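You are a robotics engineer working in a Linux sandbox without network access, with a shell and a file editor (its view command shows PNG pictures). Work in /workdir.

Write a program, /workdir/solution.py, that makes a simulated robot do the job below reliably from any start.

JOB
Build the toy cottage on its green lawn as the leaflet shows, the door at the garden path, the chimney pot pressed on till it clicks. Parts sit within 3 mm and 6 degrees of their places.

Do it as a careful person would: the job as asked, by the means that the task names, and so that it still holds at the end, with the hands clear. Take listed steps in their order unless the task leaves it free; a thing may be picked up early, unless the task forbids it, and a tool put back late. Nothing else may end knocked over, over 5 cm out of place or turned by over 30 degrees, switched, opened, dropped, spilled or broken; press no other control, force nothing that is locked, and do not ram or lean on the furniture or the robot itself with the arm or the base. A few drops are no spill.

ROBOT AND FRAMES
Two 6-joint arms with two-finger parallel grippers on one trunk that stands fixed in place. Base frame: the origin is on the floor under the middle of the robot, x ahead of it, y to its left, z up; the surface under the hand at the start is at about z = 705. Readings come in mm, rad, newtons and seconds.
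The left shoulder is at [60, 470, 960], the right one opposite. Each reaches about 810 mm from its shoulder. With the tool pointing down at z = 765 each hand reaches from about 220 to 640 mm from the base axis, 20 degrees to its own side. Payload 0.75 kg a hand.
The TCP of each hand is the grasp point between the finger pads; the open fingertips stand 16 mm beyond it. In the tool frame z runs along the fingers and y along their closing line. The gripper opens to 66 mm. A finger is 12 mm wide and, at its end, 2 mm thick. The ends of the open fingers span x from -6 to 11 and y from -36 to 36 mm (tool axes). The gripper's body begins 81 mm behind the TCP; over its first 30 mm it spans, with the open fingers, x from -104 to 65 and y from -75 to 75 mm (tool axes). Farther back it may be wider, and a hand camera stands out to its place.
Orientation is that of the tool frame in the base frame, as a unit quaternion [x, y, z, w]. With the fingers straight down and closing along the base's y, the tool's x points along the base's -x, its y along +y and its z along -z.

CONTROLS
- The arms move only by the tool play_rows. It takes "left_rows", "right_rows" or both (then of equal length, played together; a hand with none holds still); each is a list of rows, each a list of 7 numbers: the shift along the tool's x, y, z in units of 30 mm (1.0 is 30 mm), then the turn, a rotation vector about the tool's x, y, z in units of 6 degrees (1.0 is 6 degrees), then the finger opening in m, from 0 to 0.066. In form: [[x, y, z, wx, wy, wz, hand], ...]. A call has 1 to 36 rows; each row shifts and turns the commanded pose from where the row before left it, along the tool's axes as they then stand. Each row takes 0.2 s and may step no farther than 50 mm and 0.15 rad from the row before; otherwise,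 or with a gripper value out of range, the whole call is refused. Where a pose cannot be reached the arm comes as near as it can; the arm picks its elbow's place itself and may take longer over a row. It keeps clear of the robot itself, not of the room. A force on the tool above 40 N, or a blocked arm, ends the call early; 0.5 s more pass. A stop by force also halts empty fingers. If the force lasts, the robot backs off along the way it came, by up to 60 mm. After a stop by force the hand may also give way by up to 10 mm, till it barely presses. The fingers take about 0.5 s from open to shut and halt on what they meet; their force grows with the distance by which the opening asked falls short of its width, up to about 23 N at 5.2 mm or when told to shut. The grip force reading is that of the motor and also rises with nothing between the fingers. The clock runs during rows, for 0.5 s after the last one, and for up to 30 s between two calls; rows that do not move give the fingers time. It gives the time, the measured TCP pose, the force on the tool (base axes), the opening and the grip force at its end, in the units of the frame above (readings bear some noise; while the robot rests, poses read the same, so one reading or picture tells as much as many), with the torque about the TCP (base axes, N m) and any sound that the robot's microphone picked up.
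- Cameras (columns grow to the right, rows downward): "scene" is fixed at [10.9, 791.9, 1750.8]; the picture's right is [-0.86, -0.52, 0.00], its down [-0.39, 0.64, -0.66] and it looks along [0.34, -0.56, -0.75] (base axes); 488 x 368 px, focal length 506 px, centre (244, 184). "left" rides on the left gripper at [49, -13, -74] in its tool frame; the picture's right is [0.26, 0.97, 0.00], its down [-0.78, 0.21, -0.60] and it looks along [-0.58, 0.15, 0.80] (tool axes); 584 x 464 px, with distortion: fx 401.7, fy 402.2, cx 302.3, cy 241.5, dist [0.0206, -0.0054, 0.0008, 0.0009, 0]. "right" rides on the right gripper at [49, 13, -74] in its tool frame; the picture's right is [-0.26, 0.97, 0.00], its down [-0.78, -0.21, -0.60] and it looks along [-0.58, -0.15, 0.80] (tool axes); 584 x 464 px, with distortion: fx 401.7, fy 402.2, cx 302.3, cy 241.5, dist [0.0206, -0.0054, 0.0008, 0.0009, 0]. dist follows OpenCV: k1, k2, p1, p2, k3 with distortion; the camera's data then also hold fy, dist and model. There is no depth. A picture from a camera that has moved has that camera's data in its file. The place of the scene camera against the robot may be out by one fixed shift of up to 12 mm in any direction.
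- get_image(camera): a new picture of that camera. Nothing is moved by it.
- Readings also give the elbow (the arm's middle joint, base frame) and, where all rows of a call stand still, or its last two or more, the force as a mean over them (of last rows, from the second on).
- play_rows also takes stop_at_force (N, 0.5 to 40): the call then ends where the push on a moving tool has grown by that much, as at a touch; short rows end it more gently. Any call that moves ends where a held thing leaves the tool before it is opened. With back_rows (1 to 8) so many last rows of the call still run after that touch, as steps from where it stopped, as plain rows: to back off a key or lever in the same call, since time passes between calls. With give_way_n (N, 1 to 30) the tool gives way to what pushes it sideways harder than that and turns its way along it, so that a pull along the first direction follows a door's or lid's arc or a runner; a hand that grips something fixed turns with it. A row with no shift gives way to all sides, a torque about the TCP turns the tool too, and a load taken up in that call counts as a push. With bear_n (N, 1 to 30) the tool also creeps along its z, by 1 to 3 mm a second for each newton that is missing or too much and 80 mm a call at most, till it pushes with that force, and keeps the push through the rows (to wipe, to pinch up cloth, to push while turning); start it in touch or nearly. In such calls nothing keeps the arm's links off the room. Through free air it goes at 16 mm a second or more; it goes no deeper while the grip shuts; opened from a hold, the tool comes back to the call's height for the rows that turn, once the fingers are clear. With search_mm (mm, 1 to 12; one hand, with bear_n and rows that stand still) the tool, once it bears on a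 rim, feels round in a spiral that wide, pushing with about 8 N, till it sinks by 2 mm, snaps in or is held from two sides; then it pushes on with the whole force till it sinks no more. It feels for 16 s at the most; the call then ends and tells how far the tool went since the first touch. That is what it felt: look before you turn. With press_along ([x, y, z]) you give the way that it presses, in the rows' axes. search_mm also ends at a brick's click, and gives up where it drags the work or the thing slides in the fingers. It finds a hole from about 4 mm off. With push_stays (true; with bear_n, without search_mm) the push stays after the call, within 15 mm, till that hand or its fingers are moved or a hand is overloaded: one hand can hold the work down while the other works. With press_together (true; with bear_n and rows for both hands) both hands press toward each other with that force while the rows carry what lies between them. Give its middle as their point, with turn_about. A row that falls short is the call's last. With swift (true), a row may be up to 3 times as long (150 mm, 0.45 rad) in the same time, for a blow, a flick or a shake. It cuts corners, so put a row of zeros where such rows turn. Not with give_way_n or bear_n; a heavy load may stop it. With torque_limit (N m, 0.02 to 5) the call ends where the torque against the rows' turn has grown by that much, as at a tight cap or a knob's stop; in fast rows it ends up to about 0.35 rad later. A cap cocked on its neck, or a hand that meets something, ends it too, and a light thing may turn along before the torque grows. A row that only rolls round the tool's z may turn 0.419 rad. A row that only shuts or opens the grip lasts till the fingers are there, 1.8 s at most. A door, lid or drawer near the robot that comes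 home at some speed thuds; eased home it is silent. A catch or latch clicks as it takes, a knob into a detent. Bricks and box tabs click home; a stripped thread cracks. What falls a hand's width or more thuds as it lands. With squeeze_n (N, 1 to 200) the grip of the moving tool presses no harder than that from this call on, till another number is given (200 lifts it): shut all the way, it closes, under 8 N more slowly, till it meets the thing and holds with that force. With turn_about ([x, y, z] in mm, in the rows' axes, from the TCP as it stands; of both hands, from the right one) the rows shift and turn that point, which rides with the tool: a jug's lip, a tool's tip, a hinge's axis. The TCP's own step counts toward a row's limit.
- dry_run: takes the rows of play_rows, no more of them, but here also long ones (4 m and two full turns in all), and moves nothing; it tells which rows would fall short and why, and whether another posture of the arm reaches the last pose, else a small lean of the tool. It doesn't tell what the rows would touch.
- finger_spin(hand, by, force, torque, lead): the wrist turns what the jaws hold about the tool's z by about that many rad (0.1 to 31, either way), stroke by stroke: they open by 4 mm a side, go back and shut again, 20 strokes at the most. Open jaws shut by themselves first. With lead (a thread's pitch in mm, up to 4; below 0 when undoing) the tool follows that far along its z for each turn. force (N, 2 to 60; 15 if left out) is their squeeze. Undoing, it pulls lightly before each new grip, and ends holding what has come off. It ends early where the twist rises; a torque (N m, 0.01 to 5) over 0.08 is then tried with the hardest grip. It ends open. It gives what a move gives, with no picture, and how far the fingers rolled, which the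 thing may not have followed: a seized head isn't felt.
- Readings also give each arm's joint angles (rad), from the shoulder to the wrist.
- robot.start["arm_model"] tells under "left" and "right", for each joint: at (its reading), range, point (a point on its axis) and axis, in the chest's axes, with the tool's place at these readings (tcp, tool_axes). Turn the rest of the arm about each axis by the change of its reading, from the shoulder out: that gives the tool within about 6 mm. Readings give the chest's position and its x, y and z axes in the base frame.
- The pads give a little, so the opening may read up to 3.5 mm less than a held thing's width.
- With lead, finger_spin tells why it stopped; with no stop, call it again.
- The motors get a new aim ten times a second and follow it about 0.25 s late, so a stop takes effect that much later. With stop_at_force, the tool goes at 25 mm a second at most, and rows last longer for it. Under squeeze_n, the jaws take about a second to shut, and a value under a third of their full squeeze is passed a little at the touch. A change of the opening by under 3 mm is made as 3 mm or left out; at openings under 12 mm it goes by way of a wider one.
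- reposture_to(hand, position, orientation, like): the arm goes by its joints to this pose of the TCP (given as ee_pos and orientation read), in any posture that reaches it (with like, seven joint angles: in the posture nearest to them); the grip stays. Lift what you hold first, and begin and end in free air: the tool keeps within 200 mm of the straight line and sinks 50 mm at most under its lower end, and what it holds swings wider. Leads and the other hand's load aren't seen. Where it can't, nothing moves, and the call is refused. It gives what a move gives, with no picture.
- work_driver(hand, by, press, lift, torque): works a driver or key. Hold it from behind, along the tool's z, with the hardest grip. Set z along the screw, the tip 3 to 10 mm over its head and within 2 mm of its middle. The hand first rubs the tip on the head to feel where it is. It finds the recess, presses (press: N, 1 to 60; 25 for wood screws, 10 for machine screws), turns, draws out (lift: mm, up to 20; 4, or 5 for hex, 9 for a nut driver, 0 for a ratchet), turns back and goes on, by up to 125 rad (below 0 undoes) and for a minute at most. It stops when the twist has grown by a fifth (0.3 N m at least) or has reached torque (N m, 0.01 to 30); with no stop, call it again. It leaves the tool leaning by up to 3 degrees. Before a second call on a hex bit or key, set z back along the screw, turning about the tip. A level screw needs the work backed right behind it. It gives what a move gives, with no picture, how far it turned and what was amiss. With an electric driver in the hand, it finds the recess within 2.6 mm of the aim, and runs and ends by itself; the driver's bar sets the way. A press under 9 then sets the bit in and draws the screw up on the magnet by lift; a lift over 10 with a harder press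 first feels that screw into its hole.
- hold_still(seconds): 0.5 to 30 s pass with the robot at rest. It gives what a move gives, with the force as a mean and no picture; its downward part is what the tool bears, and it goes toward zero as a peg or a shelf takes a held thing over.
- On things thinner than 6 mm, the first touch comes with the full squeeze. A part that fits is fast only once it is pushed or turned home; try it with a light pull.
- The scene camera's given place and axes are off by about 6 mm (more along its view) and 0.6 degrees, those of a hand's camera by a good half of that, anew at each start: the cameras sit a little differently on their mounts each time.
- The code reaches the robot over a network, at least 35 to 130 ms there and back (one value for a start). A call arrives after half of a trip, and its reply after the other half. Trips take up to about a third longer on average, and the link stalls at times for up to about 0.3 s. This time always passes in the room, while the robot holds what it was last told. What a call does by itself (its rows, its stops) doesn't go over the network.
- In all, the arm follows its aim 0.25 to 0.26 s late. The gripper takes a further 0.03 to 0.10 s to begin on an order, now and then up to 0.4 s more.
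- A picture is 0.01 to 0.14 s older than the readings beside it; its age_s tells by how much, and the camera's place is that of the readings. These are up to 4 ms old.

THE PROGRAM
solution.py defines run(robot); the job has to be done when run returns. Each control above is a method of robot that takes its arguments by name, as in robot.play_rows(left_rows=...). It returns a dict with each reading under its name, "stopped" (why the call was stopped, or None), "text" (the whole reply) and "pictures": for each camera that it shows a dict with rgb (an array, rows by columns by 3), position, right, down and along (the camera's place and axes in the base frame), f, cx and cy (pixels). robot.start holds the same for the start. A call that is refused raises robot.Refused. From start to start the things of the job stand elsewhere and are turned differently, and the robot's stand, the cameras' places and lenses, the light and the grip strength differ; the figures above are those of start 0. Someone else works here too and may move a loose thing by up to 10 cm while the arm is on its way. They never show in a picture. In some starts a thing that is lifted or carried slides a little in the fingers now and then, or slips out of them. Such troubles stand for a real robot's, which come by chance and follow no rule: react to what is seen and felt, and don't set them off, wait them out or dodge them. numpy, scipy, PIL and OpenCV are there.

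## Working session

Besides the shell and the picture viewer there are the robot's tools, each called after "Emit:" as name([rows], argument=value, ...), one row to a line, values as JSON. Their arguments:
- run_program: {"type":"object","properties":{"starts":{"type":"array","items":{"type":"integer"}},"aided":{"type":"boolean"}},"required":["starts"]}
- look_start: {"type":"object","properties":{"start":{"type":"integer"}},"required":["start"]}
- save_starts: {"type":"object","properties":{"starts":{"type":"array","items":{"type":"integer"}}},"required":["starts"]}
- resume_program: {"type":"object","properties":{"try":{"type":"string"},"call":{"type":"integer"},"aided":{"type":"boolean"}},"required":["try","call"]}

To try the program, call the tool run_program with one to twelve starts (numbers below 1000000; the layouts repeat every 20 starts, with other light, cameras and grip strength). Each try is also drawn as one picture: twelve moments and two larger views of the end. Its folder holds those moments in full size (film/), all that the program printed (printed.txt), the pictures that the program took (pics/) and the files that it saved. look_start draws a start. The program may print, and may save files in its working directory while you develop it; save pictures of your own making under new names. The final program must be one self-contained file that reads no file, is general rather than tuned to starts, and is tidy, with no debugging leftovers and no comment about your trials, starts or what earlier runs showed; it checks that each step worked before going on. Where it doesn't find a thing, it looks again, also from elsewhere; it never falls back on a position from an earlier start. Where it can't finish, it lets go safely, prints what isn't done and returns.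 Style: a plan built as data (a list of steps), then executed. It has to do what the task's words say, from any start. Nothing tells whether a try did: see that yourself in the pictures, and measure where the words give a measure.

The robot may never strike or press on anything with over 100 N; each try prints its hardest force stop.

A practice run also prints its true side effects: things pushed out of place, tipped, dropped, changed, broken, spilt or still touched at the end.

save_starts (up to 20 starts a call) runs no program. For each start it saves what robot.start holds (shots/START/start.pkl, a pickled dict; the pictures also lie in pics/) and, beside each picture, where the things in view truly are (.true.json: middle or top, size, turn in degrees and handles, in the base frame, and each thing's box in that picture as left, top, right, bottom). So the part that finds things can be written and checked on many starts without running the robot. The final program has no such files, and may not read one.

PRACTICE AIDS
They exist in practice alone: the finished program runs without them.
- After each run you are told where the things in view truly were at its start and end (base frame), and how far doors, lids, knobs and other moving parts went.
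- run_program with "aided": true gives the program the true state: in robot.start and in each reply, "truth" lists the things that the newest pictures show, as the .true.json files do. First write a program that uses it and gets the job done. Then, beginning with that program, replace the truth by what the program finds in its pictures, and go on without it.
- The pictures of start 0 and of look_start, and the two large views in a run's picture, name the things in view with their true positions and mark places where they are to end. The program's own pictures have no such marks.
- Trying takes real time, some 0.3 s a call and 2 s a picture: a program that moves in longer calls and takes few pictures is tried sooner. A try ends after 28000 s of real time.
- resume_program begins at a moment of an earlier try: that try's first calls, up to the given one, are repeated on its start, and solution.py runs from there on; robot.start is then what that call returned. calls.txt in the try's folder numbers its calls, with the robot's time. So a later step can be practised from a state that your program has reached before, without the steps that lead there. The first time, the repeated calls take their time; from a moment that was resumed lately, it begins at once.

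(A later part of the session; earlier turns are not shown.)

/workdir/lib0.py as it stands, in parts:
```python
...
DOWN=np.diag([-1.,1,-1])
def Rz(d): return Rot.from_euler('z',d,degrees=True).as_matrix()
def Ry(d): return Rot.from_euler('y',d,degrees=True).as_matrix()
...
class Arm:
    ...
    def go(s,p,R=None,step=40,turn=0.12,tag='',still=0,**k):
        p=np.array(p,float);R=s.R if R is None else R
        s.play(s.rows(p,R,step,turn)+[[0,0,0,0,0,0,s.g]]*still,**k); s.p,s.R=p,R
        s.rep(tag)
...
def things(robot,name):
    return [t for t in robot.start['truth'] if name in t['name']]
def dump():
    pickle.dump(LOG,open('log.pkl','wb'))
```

View /workdir/v/a.png

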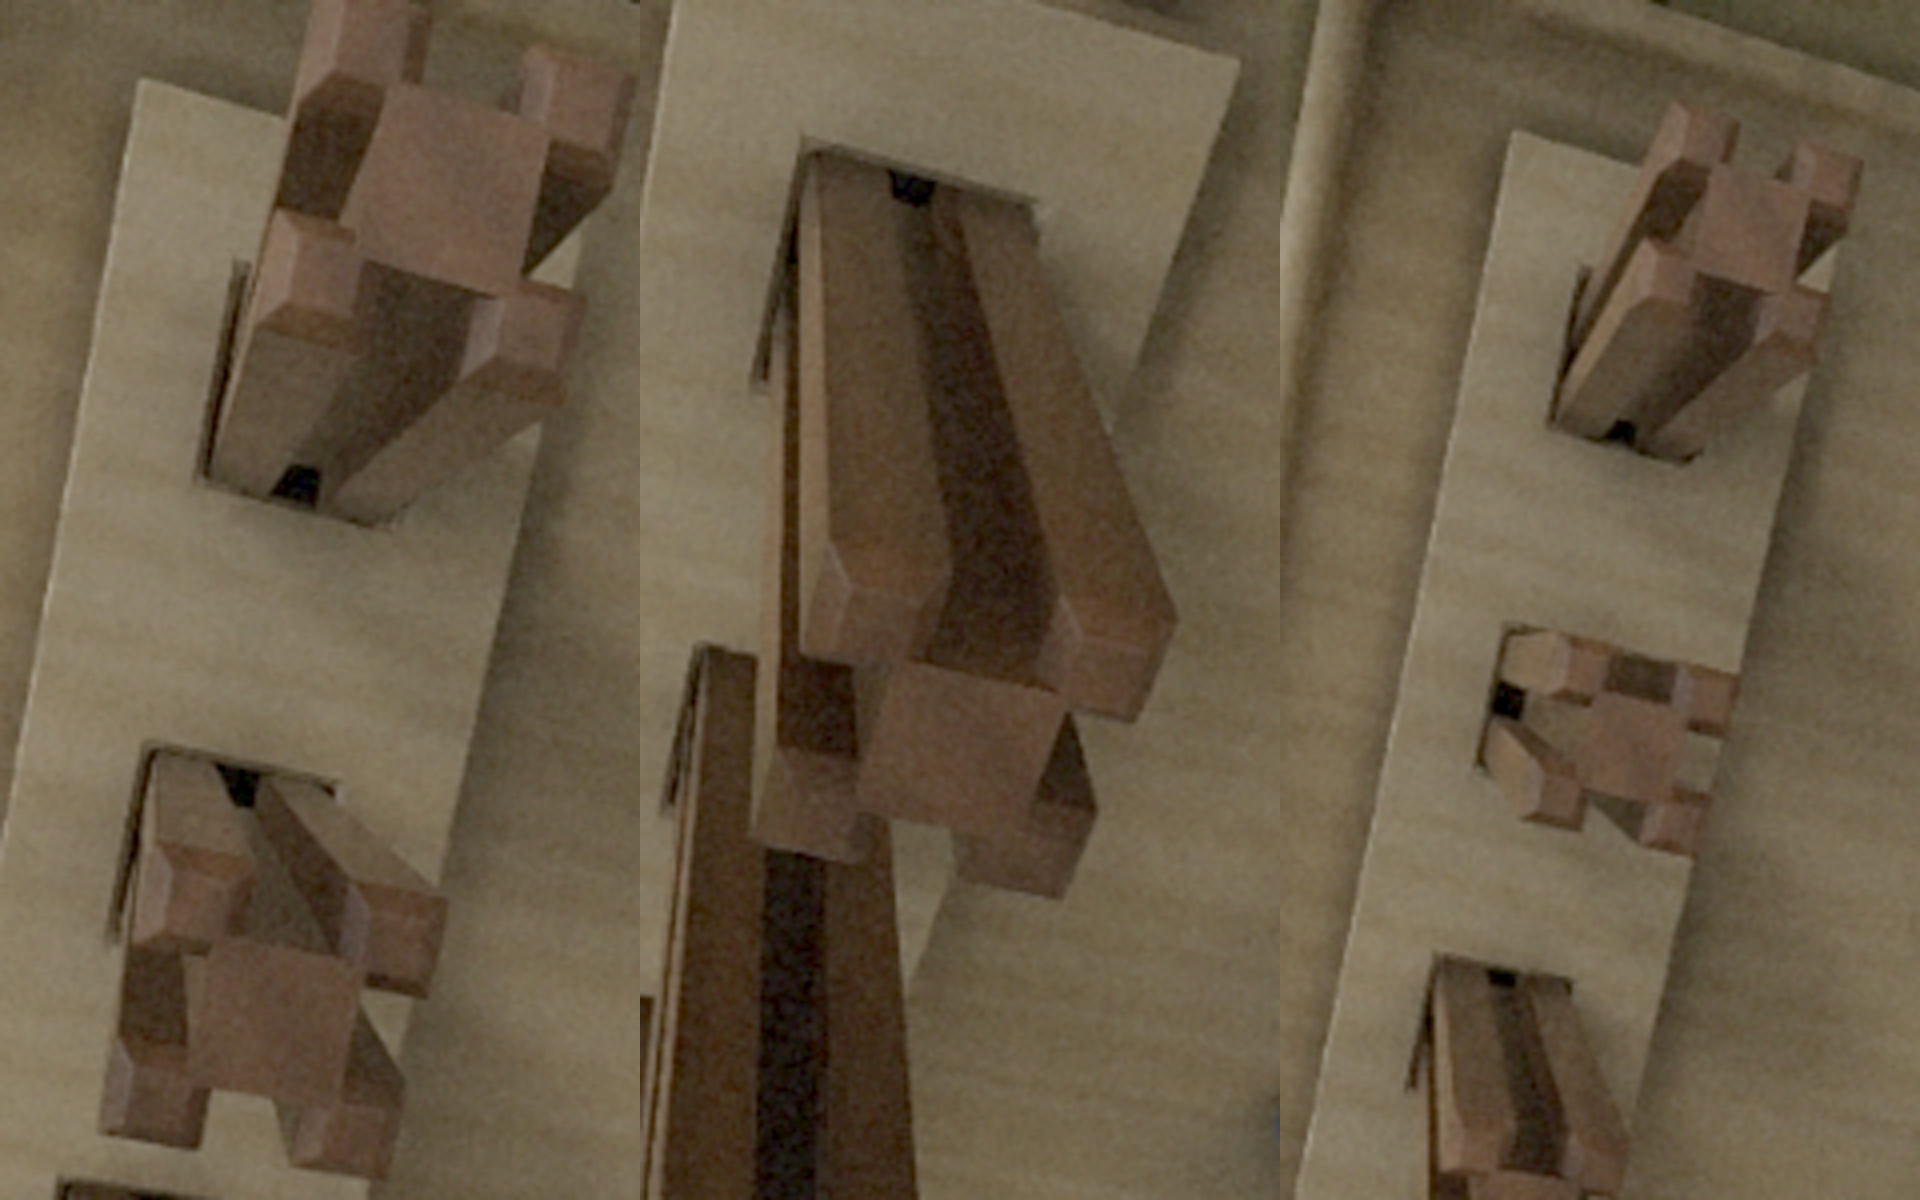

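View /workdir/v/b.png

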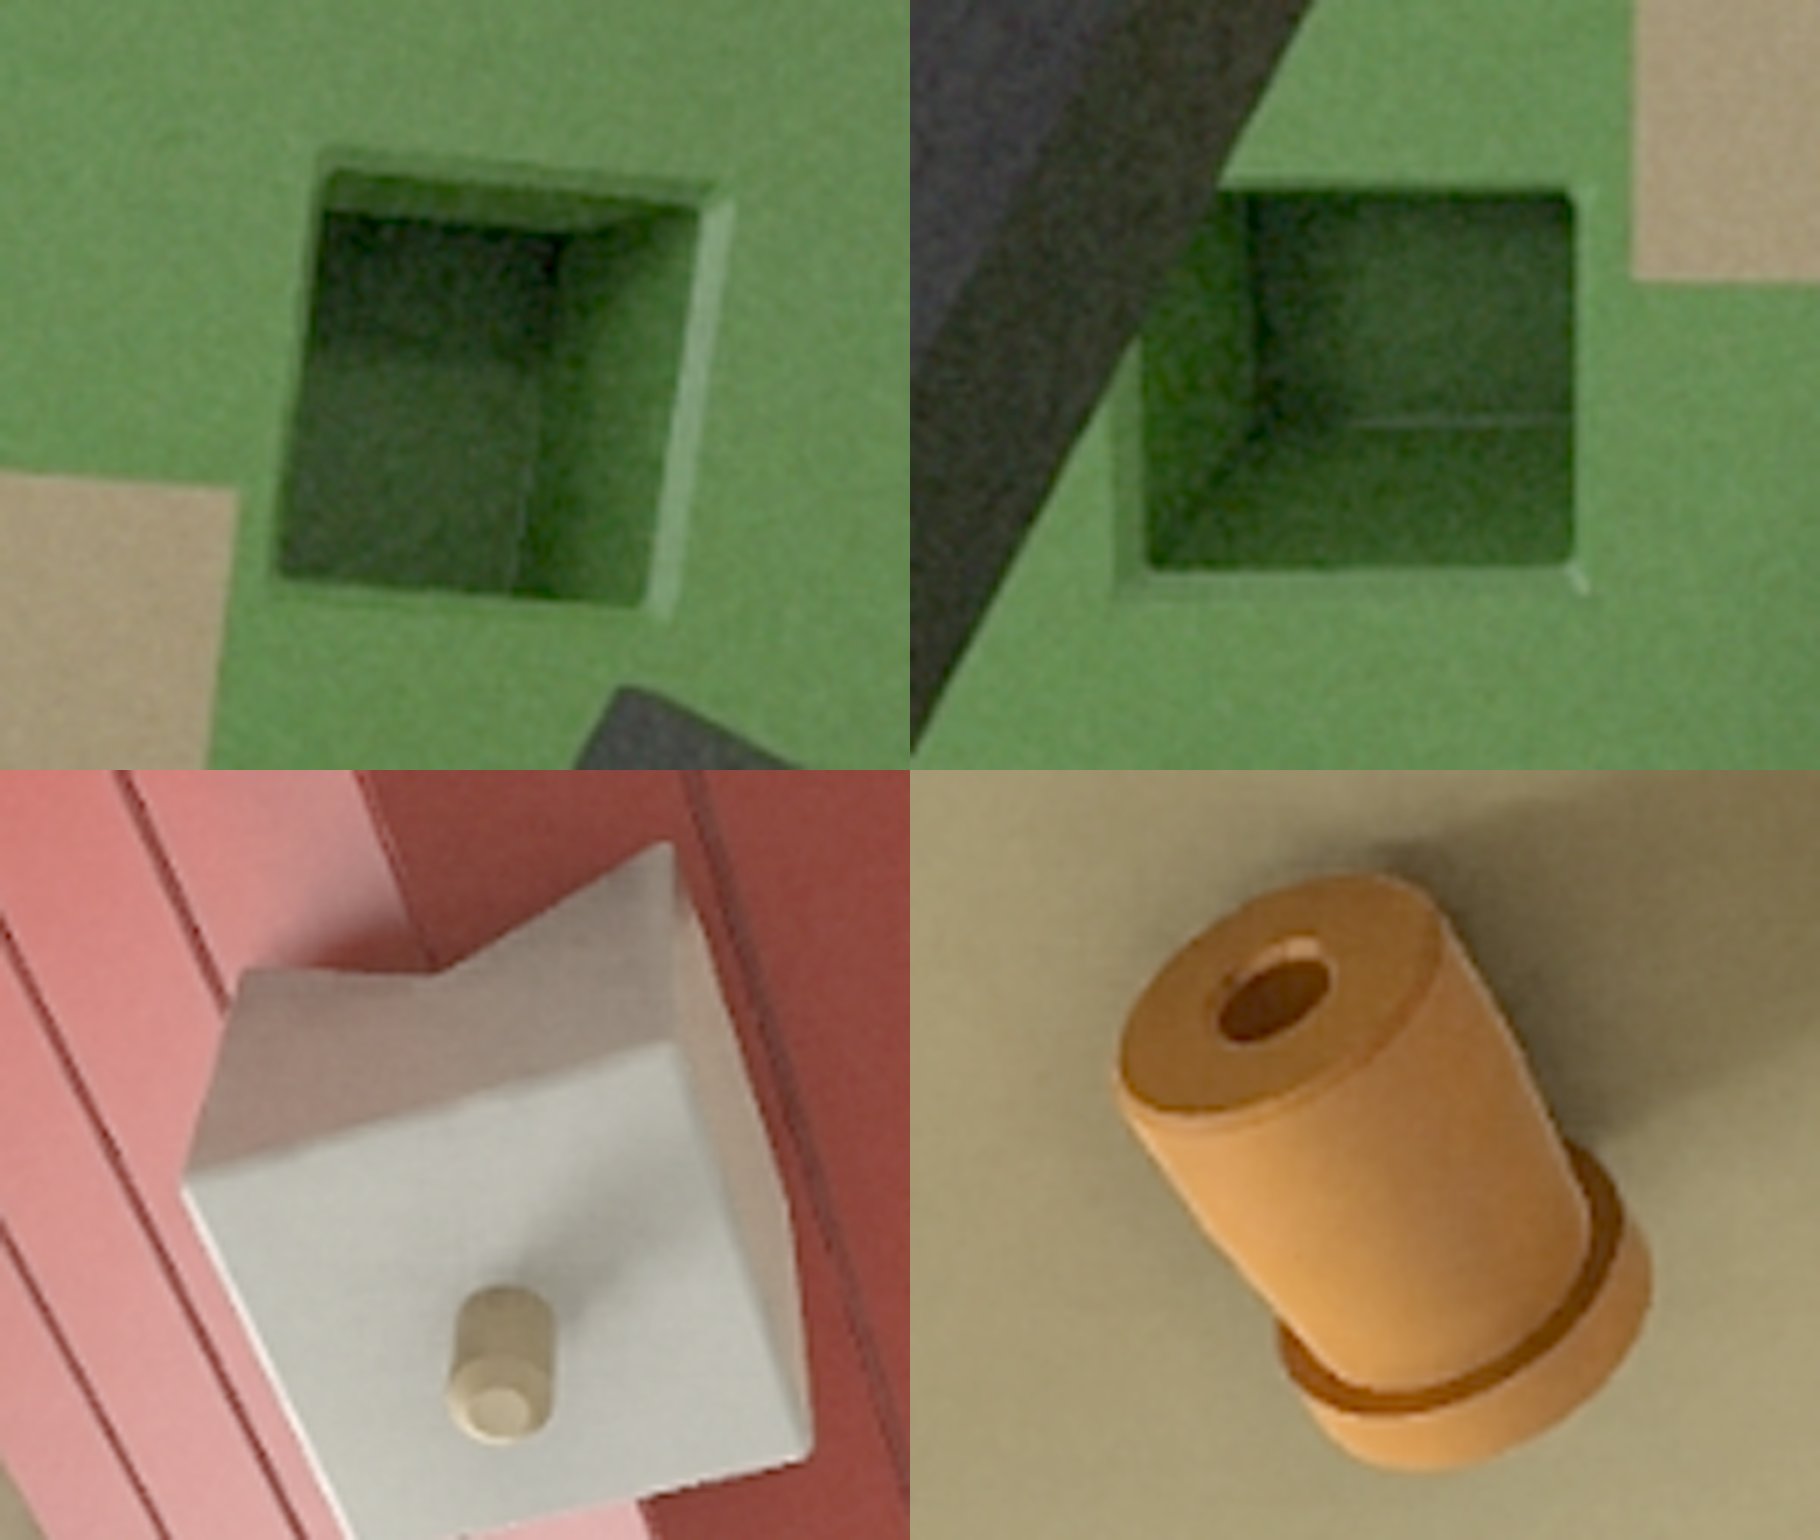

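```bash
cd /workdir; cat > kin.py <<'E'
class Chain:
    def __init__(s,m,chest):
        k=[0,1,3,4,5,6]
        s.q0=np.array(m['at'])[k]; s.pt=np.array(m['point'])[k]+chest; s.ax=np.array(m['axis'])[k]
        s.ax/=np.linalg.norm(s.ax,axis=1)[:,None]
        s.lim=np.array(m['range'])[k]; s.p0=np.array(m['tcp'])+chest; s.R0=Rot.from_matrix(np.array(m['tool_axes']).T).as_matrix()
    def fk(s,q,jac=False):
        R=np.eye(3);t=np.zeros(3);A=[];P=[]
        for i in range(6):
            A.append(R@s.ax[i]);P.append(R@s.pt[i]+t)
            r=cv2.Rodrigues(s.ax[i]*(q[i]-s.q0[i]))[0]
            t=t+R@(s.pt[i]-r@s.pt[i]);R=R@r
        p=R@s.p0+t
        if jac:
            A=np.array(A);return p,R@s.R0,np.vstack([np.cross(A,p-np.array(P)).T,A.T])
        return p,R@s.R0
    def ik(s,p,R,q):
        q=np.array(q,float)
        for i in range(60):
            a,b,J=s.fk(q,True); e=np.r_[p-a,200*cv2.Rodrigues(R@b.T)[0].ravel()]; J[3:]*=200
            if np.linalg.norm(e)<1e-3: break
            d=np.linalg.solve(J.T@J+4*np.eye(6),J.T@e); q+=d*min(1,0.3/np.abs(d).max())
        return q,np.linalg.norm(e)
E
cat > t1.py <<'E'
exec(open('lib0.py').read()); exec(open('kin.py').read())
import re
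d=pickle.load(open('shots/1/start.pkl','rb'))
C={h:Chain(d['arm_model'][h],np.array(d['chest position'])) for h in ('left','right')}
for h in C:
    print(h,C[h].fk(np.zeros(6),True))
for l in open('runs/002_start1/printed.txt'):
    m=re.search(r'(left|right) t .* cmd \[(.*?)\] err \[(.*?)\] .* q \[(.*?)\]',l)
    if m:
        p=np.array(m[2].split(),float)+np.array(m[3].split(),float); q=np.array(m[4].split(','),float)[[0,1,3,4,5,6]]
        print(m[1],C[m[1]].fk(q)[0]-p)
# lawn rectification
im=cv2.imread('runs/002_start1/pics/037_left.png'); j=json.load(open('runs/002_start1/pics/037_left.json'))
K=np.array([[j['f'],0,j['cx']],[0,j['fy'],j['cy']],[0,0,1]]); im=cv2.undistort(im,K,np.array(j['dist']))
cv2.imwrite('v/a.png',cv2.resize(im,None,fx=3,fy=3,interpolation=cv2.INTER_CUBIC))
E
python3 t1.py
```

```text
left (array([ 119.46,  469.89, 1759.92]), array([[ 1.,  0., -0.],
       [-0.,  1., -0.],
       [ 0.,  0.,  1.]]), array([[ -0.01, 799.82, 499.82,  -0.05, 199.81,   0.03],
       [-59.56,   0.04,   0.03,   0.11,   0.01,   0.03],
       [ -0.  , -59.56,   0.05,  -0.  ,   0.03,   0.  ],
       [  0.  ,  -0.  ,  -0.  ,   0.  ,  -0.  ,  -0.  ],
       [  0.  ,   1.  ,   1.  ,  -0.  ,   1.  ,   0.  ],
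       [ -1.  ,   0.  ,   0.  ,  -1.  ,   0.  ,  -1.  ]]))
right (array([ 119.32, -470.09, 1759.93]), array([[ 1., -0., -0.],
       [ 0.,  1., -0.],
       [ 0.,  0.,  1.]]), array([[ -0.01, 799.83, 499.87,   0.  , 199.83,  -0.03],
       [ 59.42,  -0.01,  -0.01,  -0.06,   0.  ,  -0.06],
       [  0.  , -59.42,   0.12,   0.  ,   0.02,  -0.  ],
       [  0.  ,   0.  ,   0.  ,  -0.  ,  -0.  ,  -0.  ],
       [  0.  ,   1.  ,   1.  ,   0.  ,   1.  ,  -0.  ],
       [  1.  ,   0.  ,   0.  ,   1.  ,   0.  ,   1.  ]]))
left [0.37 0.   0.22]
left [0.37 0.   0.32]
left [-0.    0.15 -0.27]
right [ 0.04 -0.24 -0.34]
left [ 0.05 -0.01  0.28]
left [-0.21 -0.   -0.43]
left [-0.24  0.1   0.18]
left [ 0.07 -0.01  0.14]
left [0.22 0.03 0.04]
left [-0.17 -0.21 -0.09]
left [ 0.35 -0.29  0.22]
left [-0.13 -0.26  0.09]
left [ 0.09 -0.24  0.19]
left [ 0.07 -0.39  0.02]
left [ 0.21 -0.19  0.6 ]
left [-0.   -0.22 -0.06]
left [-0.14 -0.18  0.27]
left [-0.14  0.16  0.51]
left [-0.24 -0.47  0.04]
left [-0.24 -0.41  0.17]
left [-0.3  -0.36  0.3 ]
right [ 0.3  -0.08  0.53]
right [-0.39 -0.01  0.08]
right [ 0.03 -0.07  0.15]
right [-0.24 -0.07  0.45]
right [-0.31  0.35  0.39]
right [-0.18  0.12 -0.09]
right [0.51 0.3  0.18]
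right [-0.16  0.14  0.09]
right [0.09 0.04 0.01]
```

View /workdir/v/a.png

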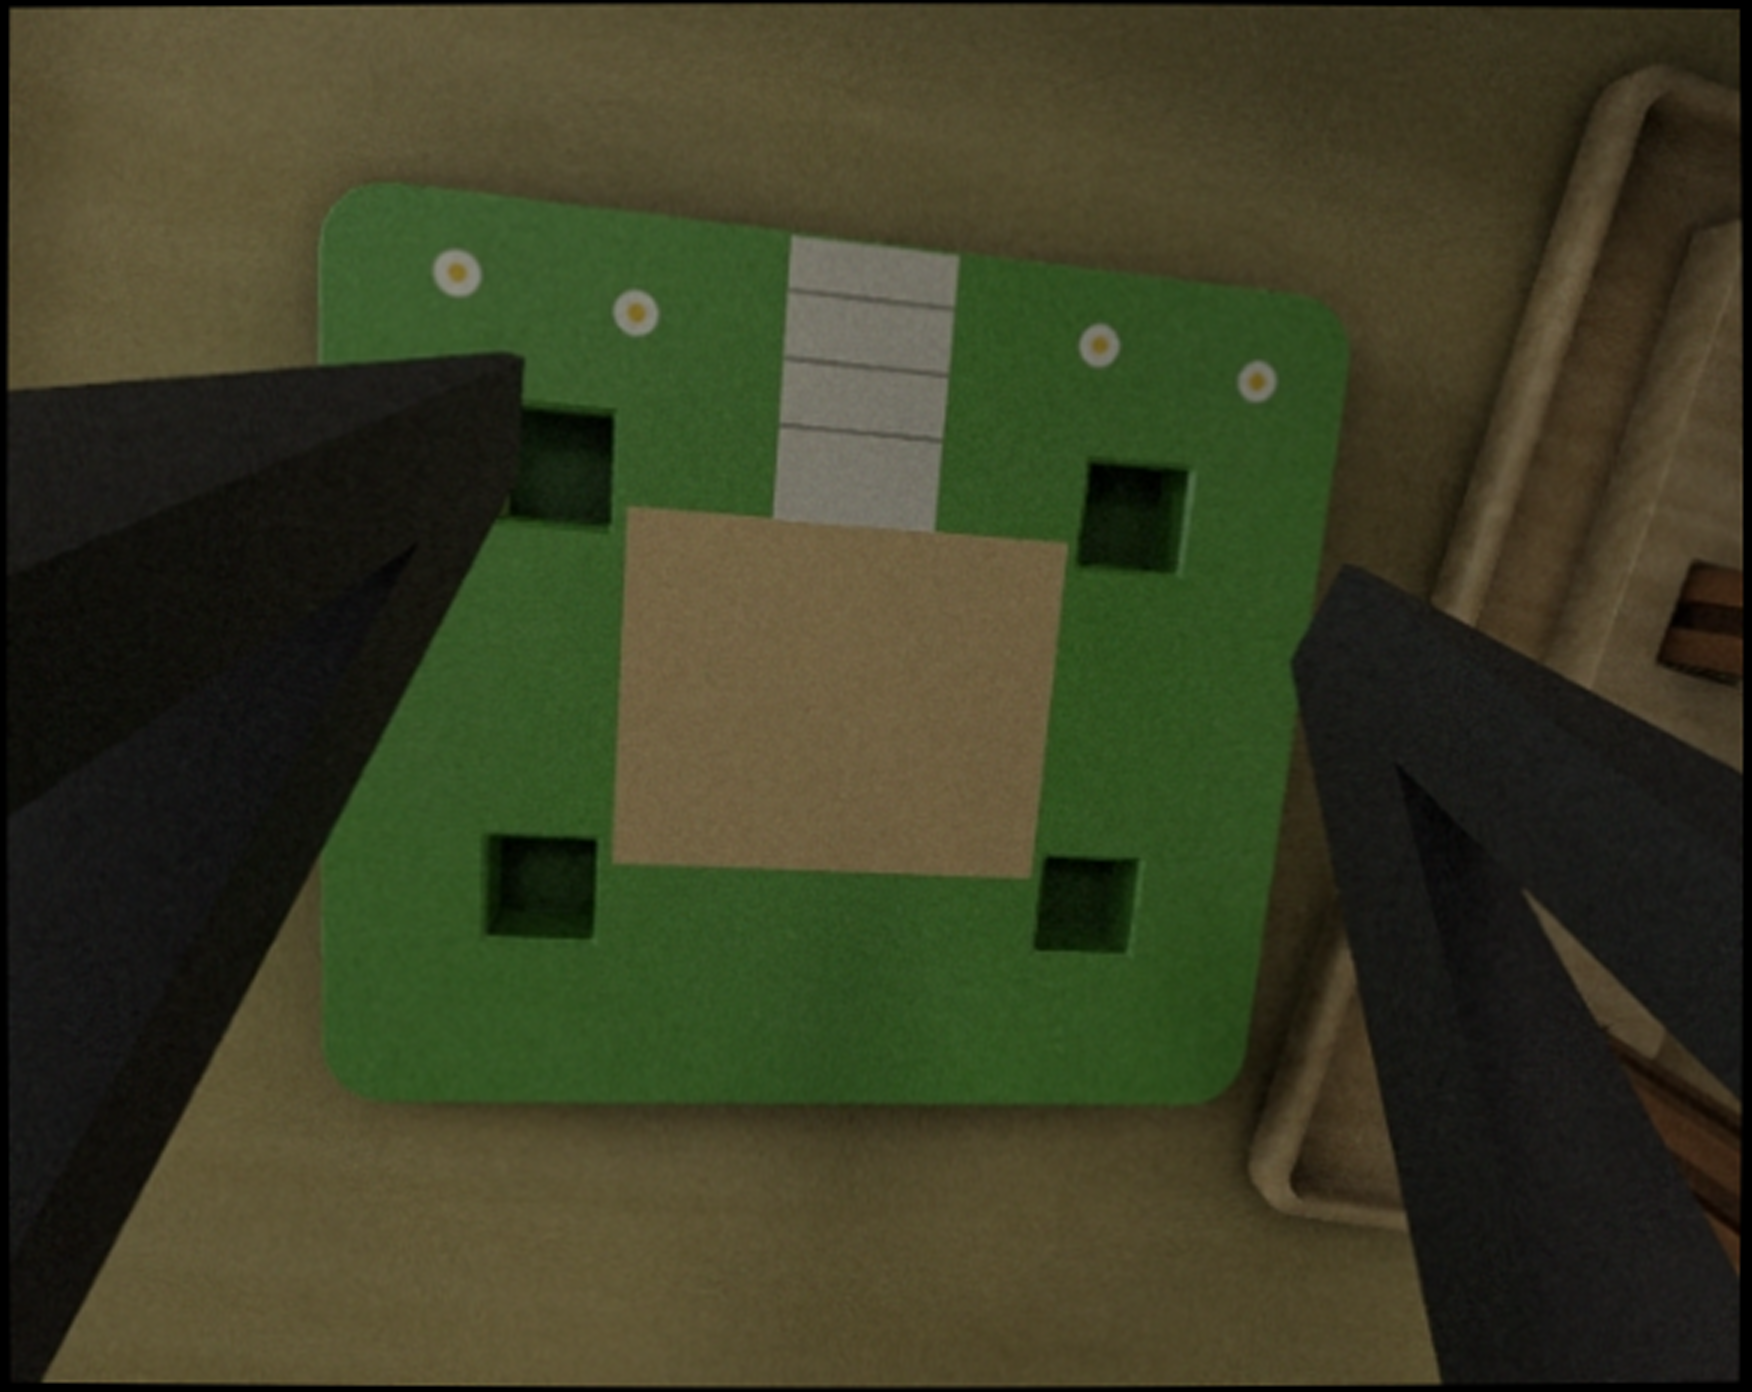

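```bash
cd /workdir; cat > t2.py <<'E'
exec(open('lib0.py').read()); exec(open('kin.py').read())
big=cv2.imread('v/a.png')
L=lambda a,b: np.cross([*a,1],[*b,1])
top=L((400,183),(1290,294));bot=L((380,1102),(1200,1105));le=L((320,250),(324,1040));ri=L((1349,350),(1245,1060))
X=lambda a,b:(np.cross(a,b)/np.cross(a,b)[2])[:2]
src=np.float32([X(top,le),X(top,ri),X(bot,ri),X(bot,le)])
dst=np.float32([(-95,-85),(95,-85),(95,85),(-95,85)])
H=cv2.getPerspectiveTransform(src,dst)
pts=np.float32([[(628,507),(1067,543),(1031,877),(612,861),(792,236),(959,256),(773,518),(935,532),(457,272),(636,313),(1099,345),(1257,381),(613,410),(610,524),(1089,462),(1187,469),(1177,572),(1079,565),(488,835),(596,838),(592,936),(487,933),(1041,857),(1135,859),(1127,951),(1036,949),(870,299),(866,366),(862,432)]])
print(cv2.perspectiveTransform(pts,H)[0])
E
python3 t2.py
```

```text
[[-41.96 -33.87]
 [ 42.07 -34.09]
 [ 42.08  34.2 ]
 [-42.23  34.04]
 [-15.13 -84.3 ]
 [ 15.66 -84.43]
 [-15.35 -34.11]
 [ 15.7  -34.06]
 [-72.62 -71.61]
 [-41.96 -68.1 ]
 [ 44.15 -71.62]
 [ 76.79 -68.28]
 [-45.32 -50.91]
 [-45.07 -30.52]
 [ 44.71 -49.86]
 [ 64.74 -50.34]
 [ 65.33 -30.23]
 [ 44.98 -30.03]
 [-65.46  29.78]
 [-45.42  29.53]
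 [-45.47  49.51]
 [-65.26  49.46]
 [ 43.74  29.84]
 [ 64.01  29.48]
 [ 64.77  49.73]
 [ 44.83  49.82]
 [ -0.19 -75.1 ]
 [  0.   -63.24]
 [  0.18 -51.32]]
```

```bash
cd /workdir; cat > t3.py <<'E'
exec(open('lib0.py').read())
SH={'left':np.array([60,470,960.]),'right':np.array([60,-470,960.])}
def need(h,p,u,lim=595):
    for t in range(0,91,1):
        for sg in (1,-1):
            w=p+200*(np.array([0,0,1])*np.cos(np.radians(t))-sg*u*np.sin(np.radians(t)))
            if np.linalg.norm(w-SH[h])<lim: return t
    return 99
for s in range(20):
    t=json.load(open(f'shots/{s}/pics/000_scene.true.json'))['things']
    l=[x for x in t if 'lawn' in x['name']][0]; c=np.array(l['centre']); R=Rz(l['yaw']); c[2]=727
    o='%2d d %3d %3d'%(s,np.linalg.norm((c-SH['left'])[:2]),np.linalg.norm((c-SH['right'])[:2]))
    o+=' posts '+' '.join('%2d'%min(need('left',c+R@[x,y,90],R[:,k]) for k in (0,1)) for x in (-55,55) for y in (-40,40))
    for h in SH:
      o+=' | %s '%h+' '.join('%2d/%2d'%(need(h,c+R@[x,y,150],R[:,k]),min(need(h,c+R@[x,y,150]+R[:,k]*e,R[:,k]) for e in (-(30,15)[k],(30,15)[k]))) for x,y,k in ((0,40,0),(0,-40,0),(55,0,1),(-55,0,1)))
    o+=' | roof '+' '.join('%2d'%need('right',c+[0,0,160],R[:,k]) for k in (0,1))
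    print(o)
E
python3 t3.py
```

```text
 0 d 612 598 posts  0  7 12 37 | left 30/21  0/ 0 28/23  0/ 0 | right 12/ 4  0/ 0  0/ 0 53/49 | roof  6 11
 1 d 485 627 posts  0  0  0  0 | left  0/ 0  0/ 0  0/ 0  0/ 0 | right 26/17  8/ 0  1/ 0 69/60 | roof 17 24
 2 d 548 635 posts  0  0  0  9 | left  0/ 0  0/ 0  5/ 1  0/ 0 | right 30/22 10/ 2  5/ 0 69/60 | roof 20 27
 3 d 503 664 posts  0  0  0  0 | left  0/ 0  0/ 0  0/ 0  0/ 0 | right 26/18 22/14 99/99 99/99 | roof 24 99
 4 d 565 534 posts 11  7  0  0 | left  0/ 0  0/ 0  0/ 0 99/99 | right  0/ 0  0/ 0  0/ 0  0/ 0 | roof  0  0
 5 d 530 576 posts  2  0  0  0 | left  0/ 0  0/ 0  0/ 0  0/ 0 | right  0/ 0  2/ 0 99/99  0/ 0 | roof  0  0
 6 d 566 619 posts  0  0 12  5 | left  0/ 0  0/ 0 49/47  0/ 0 | right 99/99  0/ 0 13/ 8 11/ 6 | roof 99 11
 7 d 502 721 posts  0  0  0  0 | left  0/ 0  0/ 0  0/ 0  0/ 0 | right 39/30 52/41 99/99 99/99 | roof 45 99
 8 d 575 695 posts  0  0 19  3 | left  0/ 0  6/ 0 21/17  0/ 0 | right 99/99 51/41 57/51 28/24 | roof 99 40
 9 d 659 655 posts  0 17 33 56 | left 36/27 19/10 99/99 16/12 | right 99/99 21/13 15/11 39/34 | roof 46 26
10 d 511 707 posts  0  0  0  0 | left  0/ 0  0/ 0  0/ 0  0/ 0 | right 36/27 70/53 41/37 99/99 | roof 49 99
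11 d 581 488 posts  0  0  5 21 | left  9/ 0  0/ 0 24/20  0/ 0 | right  0/ 0  0/ 0  0/ 0  0/ 0 | roof  0  0
12 d 592 660 posts 24  1  3  0 | left  0/ 0 26/18  0/ 0 15/11 | right 19/11 32/23 99/99 18/14 | roof 26 99
13 d 620 593 posts 11  0 38 13 | left  3/ 0 41/32 28/24  3/ 0 | right 19/10  0/ 0 21/17  0/ 0 | roof  6  5
14 d 573 534 posts  0  0  7 15 | left  2/ 0  0/ 0 65/62  0/ 0 | right  0/ 0  0/ 0  0/ 0  0/ 0 | roof  0  0
15 d 545 671 posts  0  0  0  9 | left  0/ 0  0/ 0  2/ 0  0/ 0 | right 45/35 23/14 21/17 99/99 | roof 33 52
16 d 558 629 posts  0 13  0  0 | left  4/ 0  0/ 0  0/ 0  5/ 1 | right  7/ 0 48/38  6/ 1 31/27 | roof 25 18
17 d 627 657 posts 16  0 33  9 | left  6/ 0 99/99 23/19  8/ 3 | right 33/24 18/10 99/99 16/12 | roof 25 63
18 d 509 588 posts  0  0  0  0 | left  0/ 0  0/ 0  0/ 0  0/ 0 | right  0/ 0 14/ 5 23/19  0/ 0 | roof  3  4
19 d 554 627 posts  0  0  0 12 | left  0/ 0  0/ 0  7/ 3  0/ 0 | right 25/17  8/ 0  0/ 0 74/62 | roof 17 25
```

```bash
cd /workdir; cat > ex2.py <<'E'
def run(robot):
    rng=np.random.default_rng(0)
    A={h:Arm(robot,h) for h in ('left','right')}
    C={h:Chain(robot.start['arm_model'][h],np.array(robot.start['chest position'])) for h in A}
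    lawn=np.array(things(robot,'lawn')[0]['centre'])
    rec=[]
    for h,o,sg in (('left','right',1),('right','left',-1)):
        A[o].go([350,-sg*300,1000],DOWN)
        a=A[h];c=C[h]
        R=Rz(-sg*45+180)@Ry(20)@DOWN
        R=Rz(-sg*45+180*0)@Ry(10)@DOWN
        a.go([lawn[0]-60,lawn[1]+sg*60,850],R)
        q0,_=c.ik(a.p,a.R,np.array(a.last[h+'_joint angles'])[[0,1,3,4,5,6]])
        tri=np.r_[np.arange(0,12),np.arange(12,-12,-1),np.arange(-12,6)]*0.003
        seq=[np.ones(6)*t*np.array([1,1,-1,2,2,2]) for t in tri]
        seq+=[rng.uniform(-1,1,6)*np.array([.06,.05,.06,.2,.15,.3]) for i in range(16)]
        for k,dq in enumerate(seq):
            p,R=c.fk(q0+dq); a.go(p,R)
            r1=a.last
            r2=None
            if k>=len(tri)+8: r2=robot.hold_still(seconds=2.0)
            im=robot.get_image(camera=h) if k%2==0 or k>=len(tri) else None
            rec.append((h,q0+dq,r1,r2,im))
    pickle.dump((robot.start,rec),open('rec.pkl','wb'))
E
cat lib0.py kin.py ex2.py > solution.py
```

```text
(no output)
```

Emit:
run_program(starts=[4,14], aided=true)

```text
start 4: the program ran to its end; ended at 178 s after 246 calls; force stops 0; side effects: none; picture: runs/003_start4/film.png
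truly, at the start (base frame, mm): cottage lawn middle [346.0, -18.0, 716.0], turned 109.0 degrees; grooved corner post middle [297.0, 200.0, 760.0], turned -95.0 degrees; grooved corner post middle [349.0, 196.0, 760.0], turned -95.0 degrees; grooved corner post middle [401.0, 192.0, 760.0], turned -95.0 degrees; grooved corner post middle [452.0, 188.0, 760.0], turned -95.0 degrees; cottage blue window panel middle [413.0, 331.0, 748.0], turned -95.0 degrees; cottage short side panel middle [305.0, 340.0, 748.0], turned -95.0 degrees; cottage short side panel middle [467.0, 327.0, 748.0], turned -95.0 degrees; cottage yellow door panel middle [359.0, 336.0, 748.0], turned -95.0 degrees; cottage roof middle [415.0, -283.0, 752.0], turned -79.0 degrees; chimney pot middle [298.0, -302.0, 720.0], turned -56.0 degrees; wooden play tray middle [382.0, 289.0, 716.0], turned -95.0 degrees; leaflet middle [693.0, 143.0, 838.0], turned -86.0 degrees; wooden play tray middle [394.0, -307.0, 712.0], turned -93.0 degrees; teal fish ball middle [778.0, 534.0, 756.0], turned -90.0 degrees
truly, at the end (base frame, mm): cottage lawn middle [346.0, -18.0, 716.0], turned 109.0 degrees; grooved corner post middle [297.0, 200.0, 760.0], turned -95.0 degrees; grooved corner post middle [349.0, 196.0, 760.0], turned -95.0 degrees; grooved corner post middle [401.0, 192.0, 760.0], turned -95.0 degrees; grooved corner post middle [452.0, 188.0, 760.0], turned -95.0 degrees; cottage blue window panel middle [413.0, 331.0, 748.0], turned -95.0 degrees; cottage short side panel middle [305.0, 340.0, 748.0], turned -95.0 degrees; cottage short side panel middle [467.0, 327.0, 748.0], turned -95.0 degrees; cottage yellow door panel middle [359.0, 336.0, 748.0], turned -95.0 degrees; cottage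 roof middle [415.0, -283.0, 752.0], turned -79.0 degrees; chimney pot middle [298.0, -302.0, 720.0], turned -56.0 degrees; left birch drawer middle [381.0, -6.0, 591.0], slid to 0.0 (shut 0.0, open 304.0); wooden play tray middle [394.0, -307.0, 712.0], turned -93.0 degrees; wooden play tray middle [382.0, 289.0, 716.0], turned -95.0 degrees; blue stacking ring middle [585.0, -220.0, 714.0], turned -90.0 degrees; green stacking ring middle [665.0, -165.0, 714.0], turned -90.0 degrees
truly, parts that move: left birch drawer slides from 0 (shut) to 304 (open) mm: 0 at the start, 0 to 0 on the way, 0 at the end
] op 66.1 None q [1.059, 0.623, 0.0, 1.412, 0.065, 1.278, 0.475]
 right t 140.8 cmd [ 326.74 -127.41  841.18] err [-0.14  4.31 -1.38] rot [ 0.33  0.19 -0.43] F [5.3, 9.2, -0.7] op 66.1 None q [0.976, 0.623, 0.0, 1.428, -0.136, 1.363, -0.058]
 right t 141.9 cmd [ 285.55 -119.33  844.51] err [ 2.55 -1.07 -8.51] rot [-0.71  0.16 -0.06] F [7.7, 14.7, -6.0] op 66.1 None q [1.056, 0.613, 0.0, 1.477, -0.136, 1.391, -0.033]
 right t 143.1 cmd [287.65 -82.83 837.91] err [ -1.45  -2.87 -11.01] rot [-1.67  0.89  0.71] F [6.0, 12.0, -5.4] op 66.1 None q [1.012, 0.611, 0.0, 1.477, 0.063, 1.234, 0.065]
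 right t 144.2 cmd [287.5  -65.19 874.37] err [ -1.4   -4.21 -14.57] rot [-1.39  0.99 -0.16] F [-0.6, -0.9, -7.5] op 66.1 None q [1.073, 0.586, 0.0, 1.395, -0.037, 1.314, 0.258]
 right t 145.2 cmd [271.7  -82.87 856.92] err [1.5  4.47 5.18] rot [ 0.93 -0.76  0.7 ] F [2.2, 4.9, 1.9] op 66.1 None q [1.07, 0.586, 0.0, 1.396, 0.003, 1.386, 0.297]
 right t 146.4 cmd [247.63 -80.99 859.28] err [ 3.07  1.19 -3.58] rot [-0.24 -0.27 -0.47] F [5.8, 10.3, -1.7] op 66.1 None q [1.08, 0.586, 0.0, 1.428, 0.079, 1.395, 0.023]
 right t 148.1 cmd [279.8  -51.34 845.96] err [-1.3  -1.06  3.64] rot [-0.16 -0.17  0.7 ] F [-8.7, -14.1, 2.0] op 66.1 None q [1.021, 0.62, 0.0, 1.381, 0.168, 1.276, 0.421]
 right t 151.7 cmd [317.06 -59.78 868.52] err [ -3.56  -2.32 -14.52] rot [-1.73  1.41  0.12] F [6.0, 10.3, -4.4] op 66.1 None q [0.972, 0.606, 0.0, 1.379, 0.108, 1.234, 0.349]
 right t 155.7 cmd [293.13 -84.55 856.59] err [  1.57  -0.25 -11.79] rot [-0.66  0.74 -0.81] F [8.5, 15.2, -5.2] op 66.1 None q [1.077, 0.581, 0.0, 1.464, -0.126, 1.255, 0.19]
 right t 159.5 cmd [297.1  -88.94 818.44] err [-0.4   1.74  8.66] rot [ 0.8  -0.56  0.57] F [-0.6, -0.3, 4.3] op 66.1 None q [1.031, 0.614, 0.0, 1.468, -0.037, 1.225, 0.44]
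 right t 163.5 cmd [244.58 -33.75 857.43] err [ -0.28  -7.15 -15.83] rot [-1.98  0.33 -0.43] F [0.8, -1.4, -8.7] op 66.1 None q [1.072, 0.613, 0.0, 1.429, 0.232, 1.229, 0.045]
 right t 167.5 cmd [220.7  -79.59 842.89] err [2.6  3.69 4.61] rot [ 1.06 -0.64  0.38] F [2.4, 5.6, 2.0] op 66.1 None q [1.075, 0.611, 0.0, 1.443, 0.225, 1.415, 0.37]
 right t 171.5 cmd [258.92 -58.78 874.98] err [ -4.22  -4.02 -13.48] rot [-1.99  1.35 -0.15] F [-0.8, 1.0, -6.2] op 66.1 None q [1.075, 0.59, 0.0, 1.393, 0.117, 1.365, 0.031]
 right t 175.3 cmd [291.86 -68.73 827.06] err [-0.26  3.93  9.74] rot [ 0.79 -0.42  0.54] F [0.9, 1.4, 4.6] op 66.1 None q [1.021, 0.613, 0.0, 1.429, 0.075, 1.211, 0.239]

start 14: the program ran to its end; ended at 181 s after 246 calls; force stops 0; side effects: none; picture: runs/003_start14/film.png
truly, at the start (base frame, mm): cottage lawn middle [353.0, -23.0, 716.0], turned -79.0 degrees; grooved corner post middle [299.0, 211.0, 760.0], turned -96.0 degrees; grooved corner post middle [351.0, 206.0, 760.0], turned -96.0 degrees; grooved corner post middle [403.0, 201.0, 760.0], turned -96.0 degrees; grooved corner post middle [454.0, 196.0, 760.0], turned -96.0 degrees; cottage blue window panel middle [417.0, 340.0, 748.0], turned -96.0 degrees; cottage short side panel middle [309.0, 350.0, 748.0], turned -96.0 degrees; cottage short side panel middle [471.0, 335.0, 748.0], turned -96.0 degrees; cottage yellow door panel middle [363.0, 345.0, 748.0], turned -96.0 degrees; cottage roof middle [425.0, -302.0, 752.0], turned -2.0 degrees; chimney pot middle [315.0, -350.0, 720.0], turned 99.0 degrees; wooden play tray middle [386.0, 298.0, 716.0], turned -96.0 degrees; wooden play tray middle [401.0, -301.0, 712.0], turned -89.0 degrees; left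 birch drawer middle [381.0, -6.0, 591.0], slid to 0.0 (shut 0.0, open 304.0); leaflet middle [655.0, 121.0, 838.0], turned -92.0 degrees; blue stacking ring middle [585.0, -220.0, 714.0], turned -90.0 degrees
truly, at the end (base frame, mm): cottage lawn middle [353.0, -23.0, 716.0], turned -79.0 degrees; grooved corner post middle [299.0, 211.0, 760.0], turned -96.0 degrees; grooved corner post middle [351.0, 206.0, 760.0], turned -96.0 degrees; grooved corner post middle [403.0, 201.0, 760.0], turned -96.0 degrees; grooved corner post middle [454.0, 196.0, 760.0], turned -96.0 degrees; cottage blue window panel middle [417.0, 340.0, 748.0], turned -96.0 degrees; cottage short side panel middle [309.0, 350.0, 748.0], turned -96.0 degrees; cottage short side panel middle [471.0, 335.0, 748.0], turned -96.0 degrees; cottage yellow door panel middle [363.0, 345.0, 748.0], turned -96.0 degrees; cottage roof middle [425.0, -302.0, 752.0], turned -2.0 degrees; left birch drawer middle [381.0, -6.0, 591.0], slid to 0.0 (shut 0.0, open 304.0); wooden play tray middle [401.0, -301.0, 712.0], turned -89.0 degrees; wooden play tray middle [386.0, 298.0, 716.0], turned -96.0 degrees; blue stacking ring middle [585.0, -220.0, 714.0], turned -90.0 degrees; green stacking ring middle [665.0, -165.0, 714.0], turned -90.0 degrees; leaflet middle [655.0, 121.0, 838.0], turned -92.0 degrees
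truly, parts that move: left birch drawer slides from 0 (shut) to 304 (open) mm: 0 at the start, 0 to 0 on the way, 0 at the end
11.7, -0.2] op 66.0 None q [1.042, 0.62, 0.0, 1.419, 0.058, 1.276, 0.459]
 right t 143.1 cmd [ 332.88 -133.1   841.32] err [-0.58  0.7  -2.92] rot [-0.06  0.15 -0.27] F [7.9, 11.6, -2.3] op 66.0 None q [0.956, 0.618, 0.0, 1.443, -0.145, 1.358, -0.075]
 right t 144.2 cmd [ 291.91 -124.32  844.64] err [ 2.59 -1.58 -8.34] rot [-0.45  0.08 -0.06] F [9.7, 15.2, -5.4] op 66.0 None q [1.037, 0.606, 0.0, 1.485, -0.138, 1.384, -0.051]
 right t 145.4 cmd [294.52 -87.89 837.91] err [-0.72 -2.31 -7.71] rot [-1.28  0.35  0.54] F [9.0, 15.5, -3.3] op 66.0 None q [0.995, 0.599, 0.0, 1.485, 0.058, 1.227, 0.054]
 right t 146.5 cmd [294.79 -70.19 874.38] err [ -0.99  -6.01 -14.08] rot [-1.09  1.09 -0.17] F [-0.7, -2.6, -7.8] op 66.0 None q [1.051, 0.576, 0.0, 1.412, -0.038, 1.304, 0.237]
 right t 147.6 cmd [278.68 -87.6  856.95] err [1.32 3.1  7.05] rot [ 1.03 -0.95  0.25] F [0.7, 1.5, 2.3] op 66.0 None q [1.052, 0.576, 0.0, 1.408, 0.0, 1.381, 0.29]
 right t 148.9 cmd [254.64 -85.35 859.27] err [ 4.36  0.55 -0.67] rot [ 0.27 -0.4  -0.4 ] F [5.9, 9.5, -1.0] op 66.0 None q [1.061, 0.576, 0.0, 1.436, 0.075, 1.391, 0.0]
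 right t 150.5 cmd [287.23 -56.21 845.9 ] err [-2.33 -2.59  5.9 ] rot [ 0.02 -0.12  0.69] F [-8.4, -13.5, 2.4] op 66.0 None q [1.002, 0.607, 0.0, 1.393, 0.166, 1.272, 0.401]
 right t 154.1 cmd [324.3  -65.3  868.45] err [ -4.7   -4.6  -13.55] rot [-1.75  1.66 -0.24] F [0.6, -0.6, -6.3] op 66.0 None q [0.953, 0.597, 0.0, 1.391, 0.108, 1.234, 0.335]
 right t 158.2 cmd [300.09 -89.66 856.66] err [ 2.41  0.16 -7.66] rot [-0.41  0.52 -0.44] F [9.2, 15.0, -4.6] op 66.0 None q [1.058, 0.571, 0.0, 1.468, -0.129, 1.255, 0.168]
 right t 162.0 cmd [303.91 -94.1  818.51] err [-0.81 -0.4   6.89] rot [-0.13 -0.18  0.59] F [-9.9, -14.7, 1.0] op 66.0 None q [1.012, 0.618, 0.0, 1.468, -0.04, 1.237, 0.422]
 right t 166.0 cmd [252.35 -38.06 857.31] err [  1.25  -5.94 -13.81] rot [-1.81  0.23 -0.2 ] F [-1.2, -3.2, -8.3] op 66.0 None q [1.054, 0.611, 0.0, 1.424, 0.225, 1.234, 0.026]
 right t 170.0 cmd [227.68 -83.47 842.84] err [3.72 3.87 5.36] rot [ 1.06 -0.75  0.25] F [1.9, 5.1, 4.1] op 66.0 None q [1.056, 0.609, 0.0, 1.445, 0.22, 1.415, 0.354]
 right t 174.0 cmd [266.3  -63.33 874.92] err [ -3.3   -4.57 -14.32] rot [-2.    1.03 -0.38] F [-0.3, -0.7, -8.1] op 66.0 None q [1.056, 0.588, 0.0, 1.4, 0.108, 1.36, 0.019]
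 right t 177.8 cmd [298.99 -73.82 827.07] err [0.41 3.42 8.93] rot [ 1.03 -0.41  0.26] F [3.1, 4.3, 4.8] op 66.0 None q [1.002, 0.609, 0.0, 1.438, 0.075, 1.204, 0.223]
```

```bash
ls /workdir/runs; python3 -c "import matplotlib; print(matplotlib.__version__)"
```

```text
002_start1
003_start14
003_start4Traceback (most recent call last):
  File "<string>", line 1, in <module>
    import matplotlib; print(matplotlib.__version__)
    ^^^^^^^^^^^^^^^^^
ModuleNotFoundError: No module named 'matplotlib'
```

```bash
cd /workdir; cat > plot.py <<'E'
import cv2,numpy as np
COL=[(200,0,0),(0,0,220),(0,150,0),(0,150,220),(180,0,180),(120,120,0),(0,0,0)]
def panel(series,title='',w=480,h=320,line=True):
    im=np.full((h,w,3),255,np.uint8)
    X=np.concatenate([np.asarray(s[0],float) for s in series]);Y=np.concatenate([np.asarray(s[1],float) for s in series])
    x0,x1,y0,y1=np.nanmin(X),np.nanmax(X)+1e-9,np.nanmin(Y),np.nanmax(Y)+1e-9
    f=lambda x,y:(int(45+(x-x0)/(x1-x0)*(w-55)),int(h-20-(y-y0)/(y1-y0)*(h-40)))
    for t in np.linspace(0,1,5):
        y=y0+t*(y1-y0);cv2.line(im,f(x0,y),f(x1,y),(225,)*3);cv2.putText(im,'%.3g'%y,(0,f(x0,y)[1]),0,.35,(0,0,0))
        x=x0+t*(x1-x0);cv2.line(im,f(x,y0),f(x,y1),(225,)*3);cv2.putText(im,'%.3g'%x,(f(x,y0)[0]-15,h-5),0,.35,(0,0,0))
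    if y0<0<y1: cv2.line(im,f(x0,0),f(x1,0),(150,)*3)
    for k,(x,y) in enumerate(series):
        P=[f(a,b) for a,b in zip(x,y) if np.isfinite(b)]
        for p in P: cv2.circle(im,p,2,COL[k%7],-1)
        if line:
            for p,q in zip(P,P[1:]): cv2.line(im,p,q,COL[k%7],1,cv2.LINE_AA)
    cv2.putText(im,title,(50,13),0,.45,(0,0,0));return im
def grid(ims,cols,out):
    h=max(i.shape[0] for i in ims);w=max(i.shape[1] for i in ims)
    ims=[cv2.copyMakeBorder(i,0,h-i.shape[0],0,w-i.shape[1],0) for i in ims]
    while len(ims)%cols: ims.append(ims[0]*0)
    cv2.imwrite(out,np.vstack([np.hstack(ims[i:i+cols]) for i in range(0,len(ims),cols)]))
E
cat > t4.py <<'E'
exec(open('lib0.py').read()); exec(open('kin.py').read())
from plot import *
P=[[] for j in range(6)];P2=[[] for j in range(6)]
for s in (4,14):
    st,rec=pickle.load(open(f'runs/003_start{s}/rec.pkl','rb'))
    for h in ('left','right'):
        r=[x for x in rec if x[0]==h]
        qc=np.array([x[1] for x in r]); q=np.array([x[2][h+'_joint angles'] for x in r])[:,[0,1,3,4,5,6]]
        for j in range(6):
            P[j].append((1000*(qc[:54,j]-qc[0,j]),1000*(q[:54,j]-qc[0,j])))
            P2[j].append((1000*np.diff(qc[53:,j]),1000*(q[54:,j]-qc[54:,j])))
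        print(np.array([np.array(x[3][h+'_joint angles'])-x[2][h+'_joint angles'] for x in r if x[3]])[:3]*1000)
grid([panel(P[j],'joint %d'%j) for j in range(6)]+[panel(P2[j],'err vs step, joint %d'%j,line=False) for j in range(6)],3,'v/a.png')
E
python3 t4.py
```

```text
[[ 0.  2.  0.  2. -3.  2. -2.]
 [ 0. -3.  0. -2.  4. -3.  0.]
 [ 1. -2.  0. -3.  0.  2.  4.]]
[[ 0.  0.  0. -4.  0. -2.  3.]
 [ 0. -2.  0. -2. -2.  0.  0.]
 [ 0. -2.  0.  4. -3.  2.  0.]]
[[ 0.  2.  0.  2. -3.  2. -4.]
 [ 0. -2.  0. -7.  2.  0.  0.]
 [ 1.  0.  0. -4.  0.  1.  4.]]
[[ 0.  2.  0. -2.  2.  0.  2.]
 [ 0. -4.  0. -2. -5. -5.  0.]
 [ 1. -2.  0.  3. -4.  0.  0.]]
```

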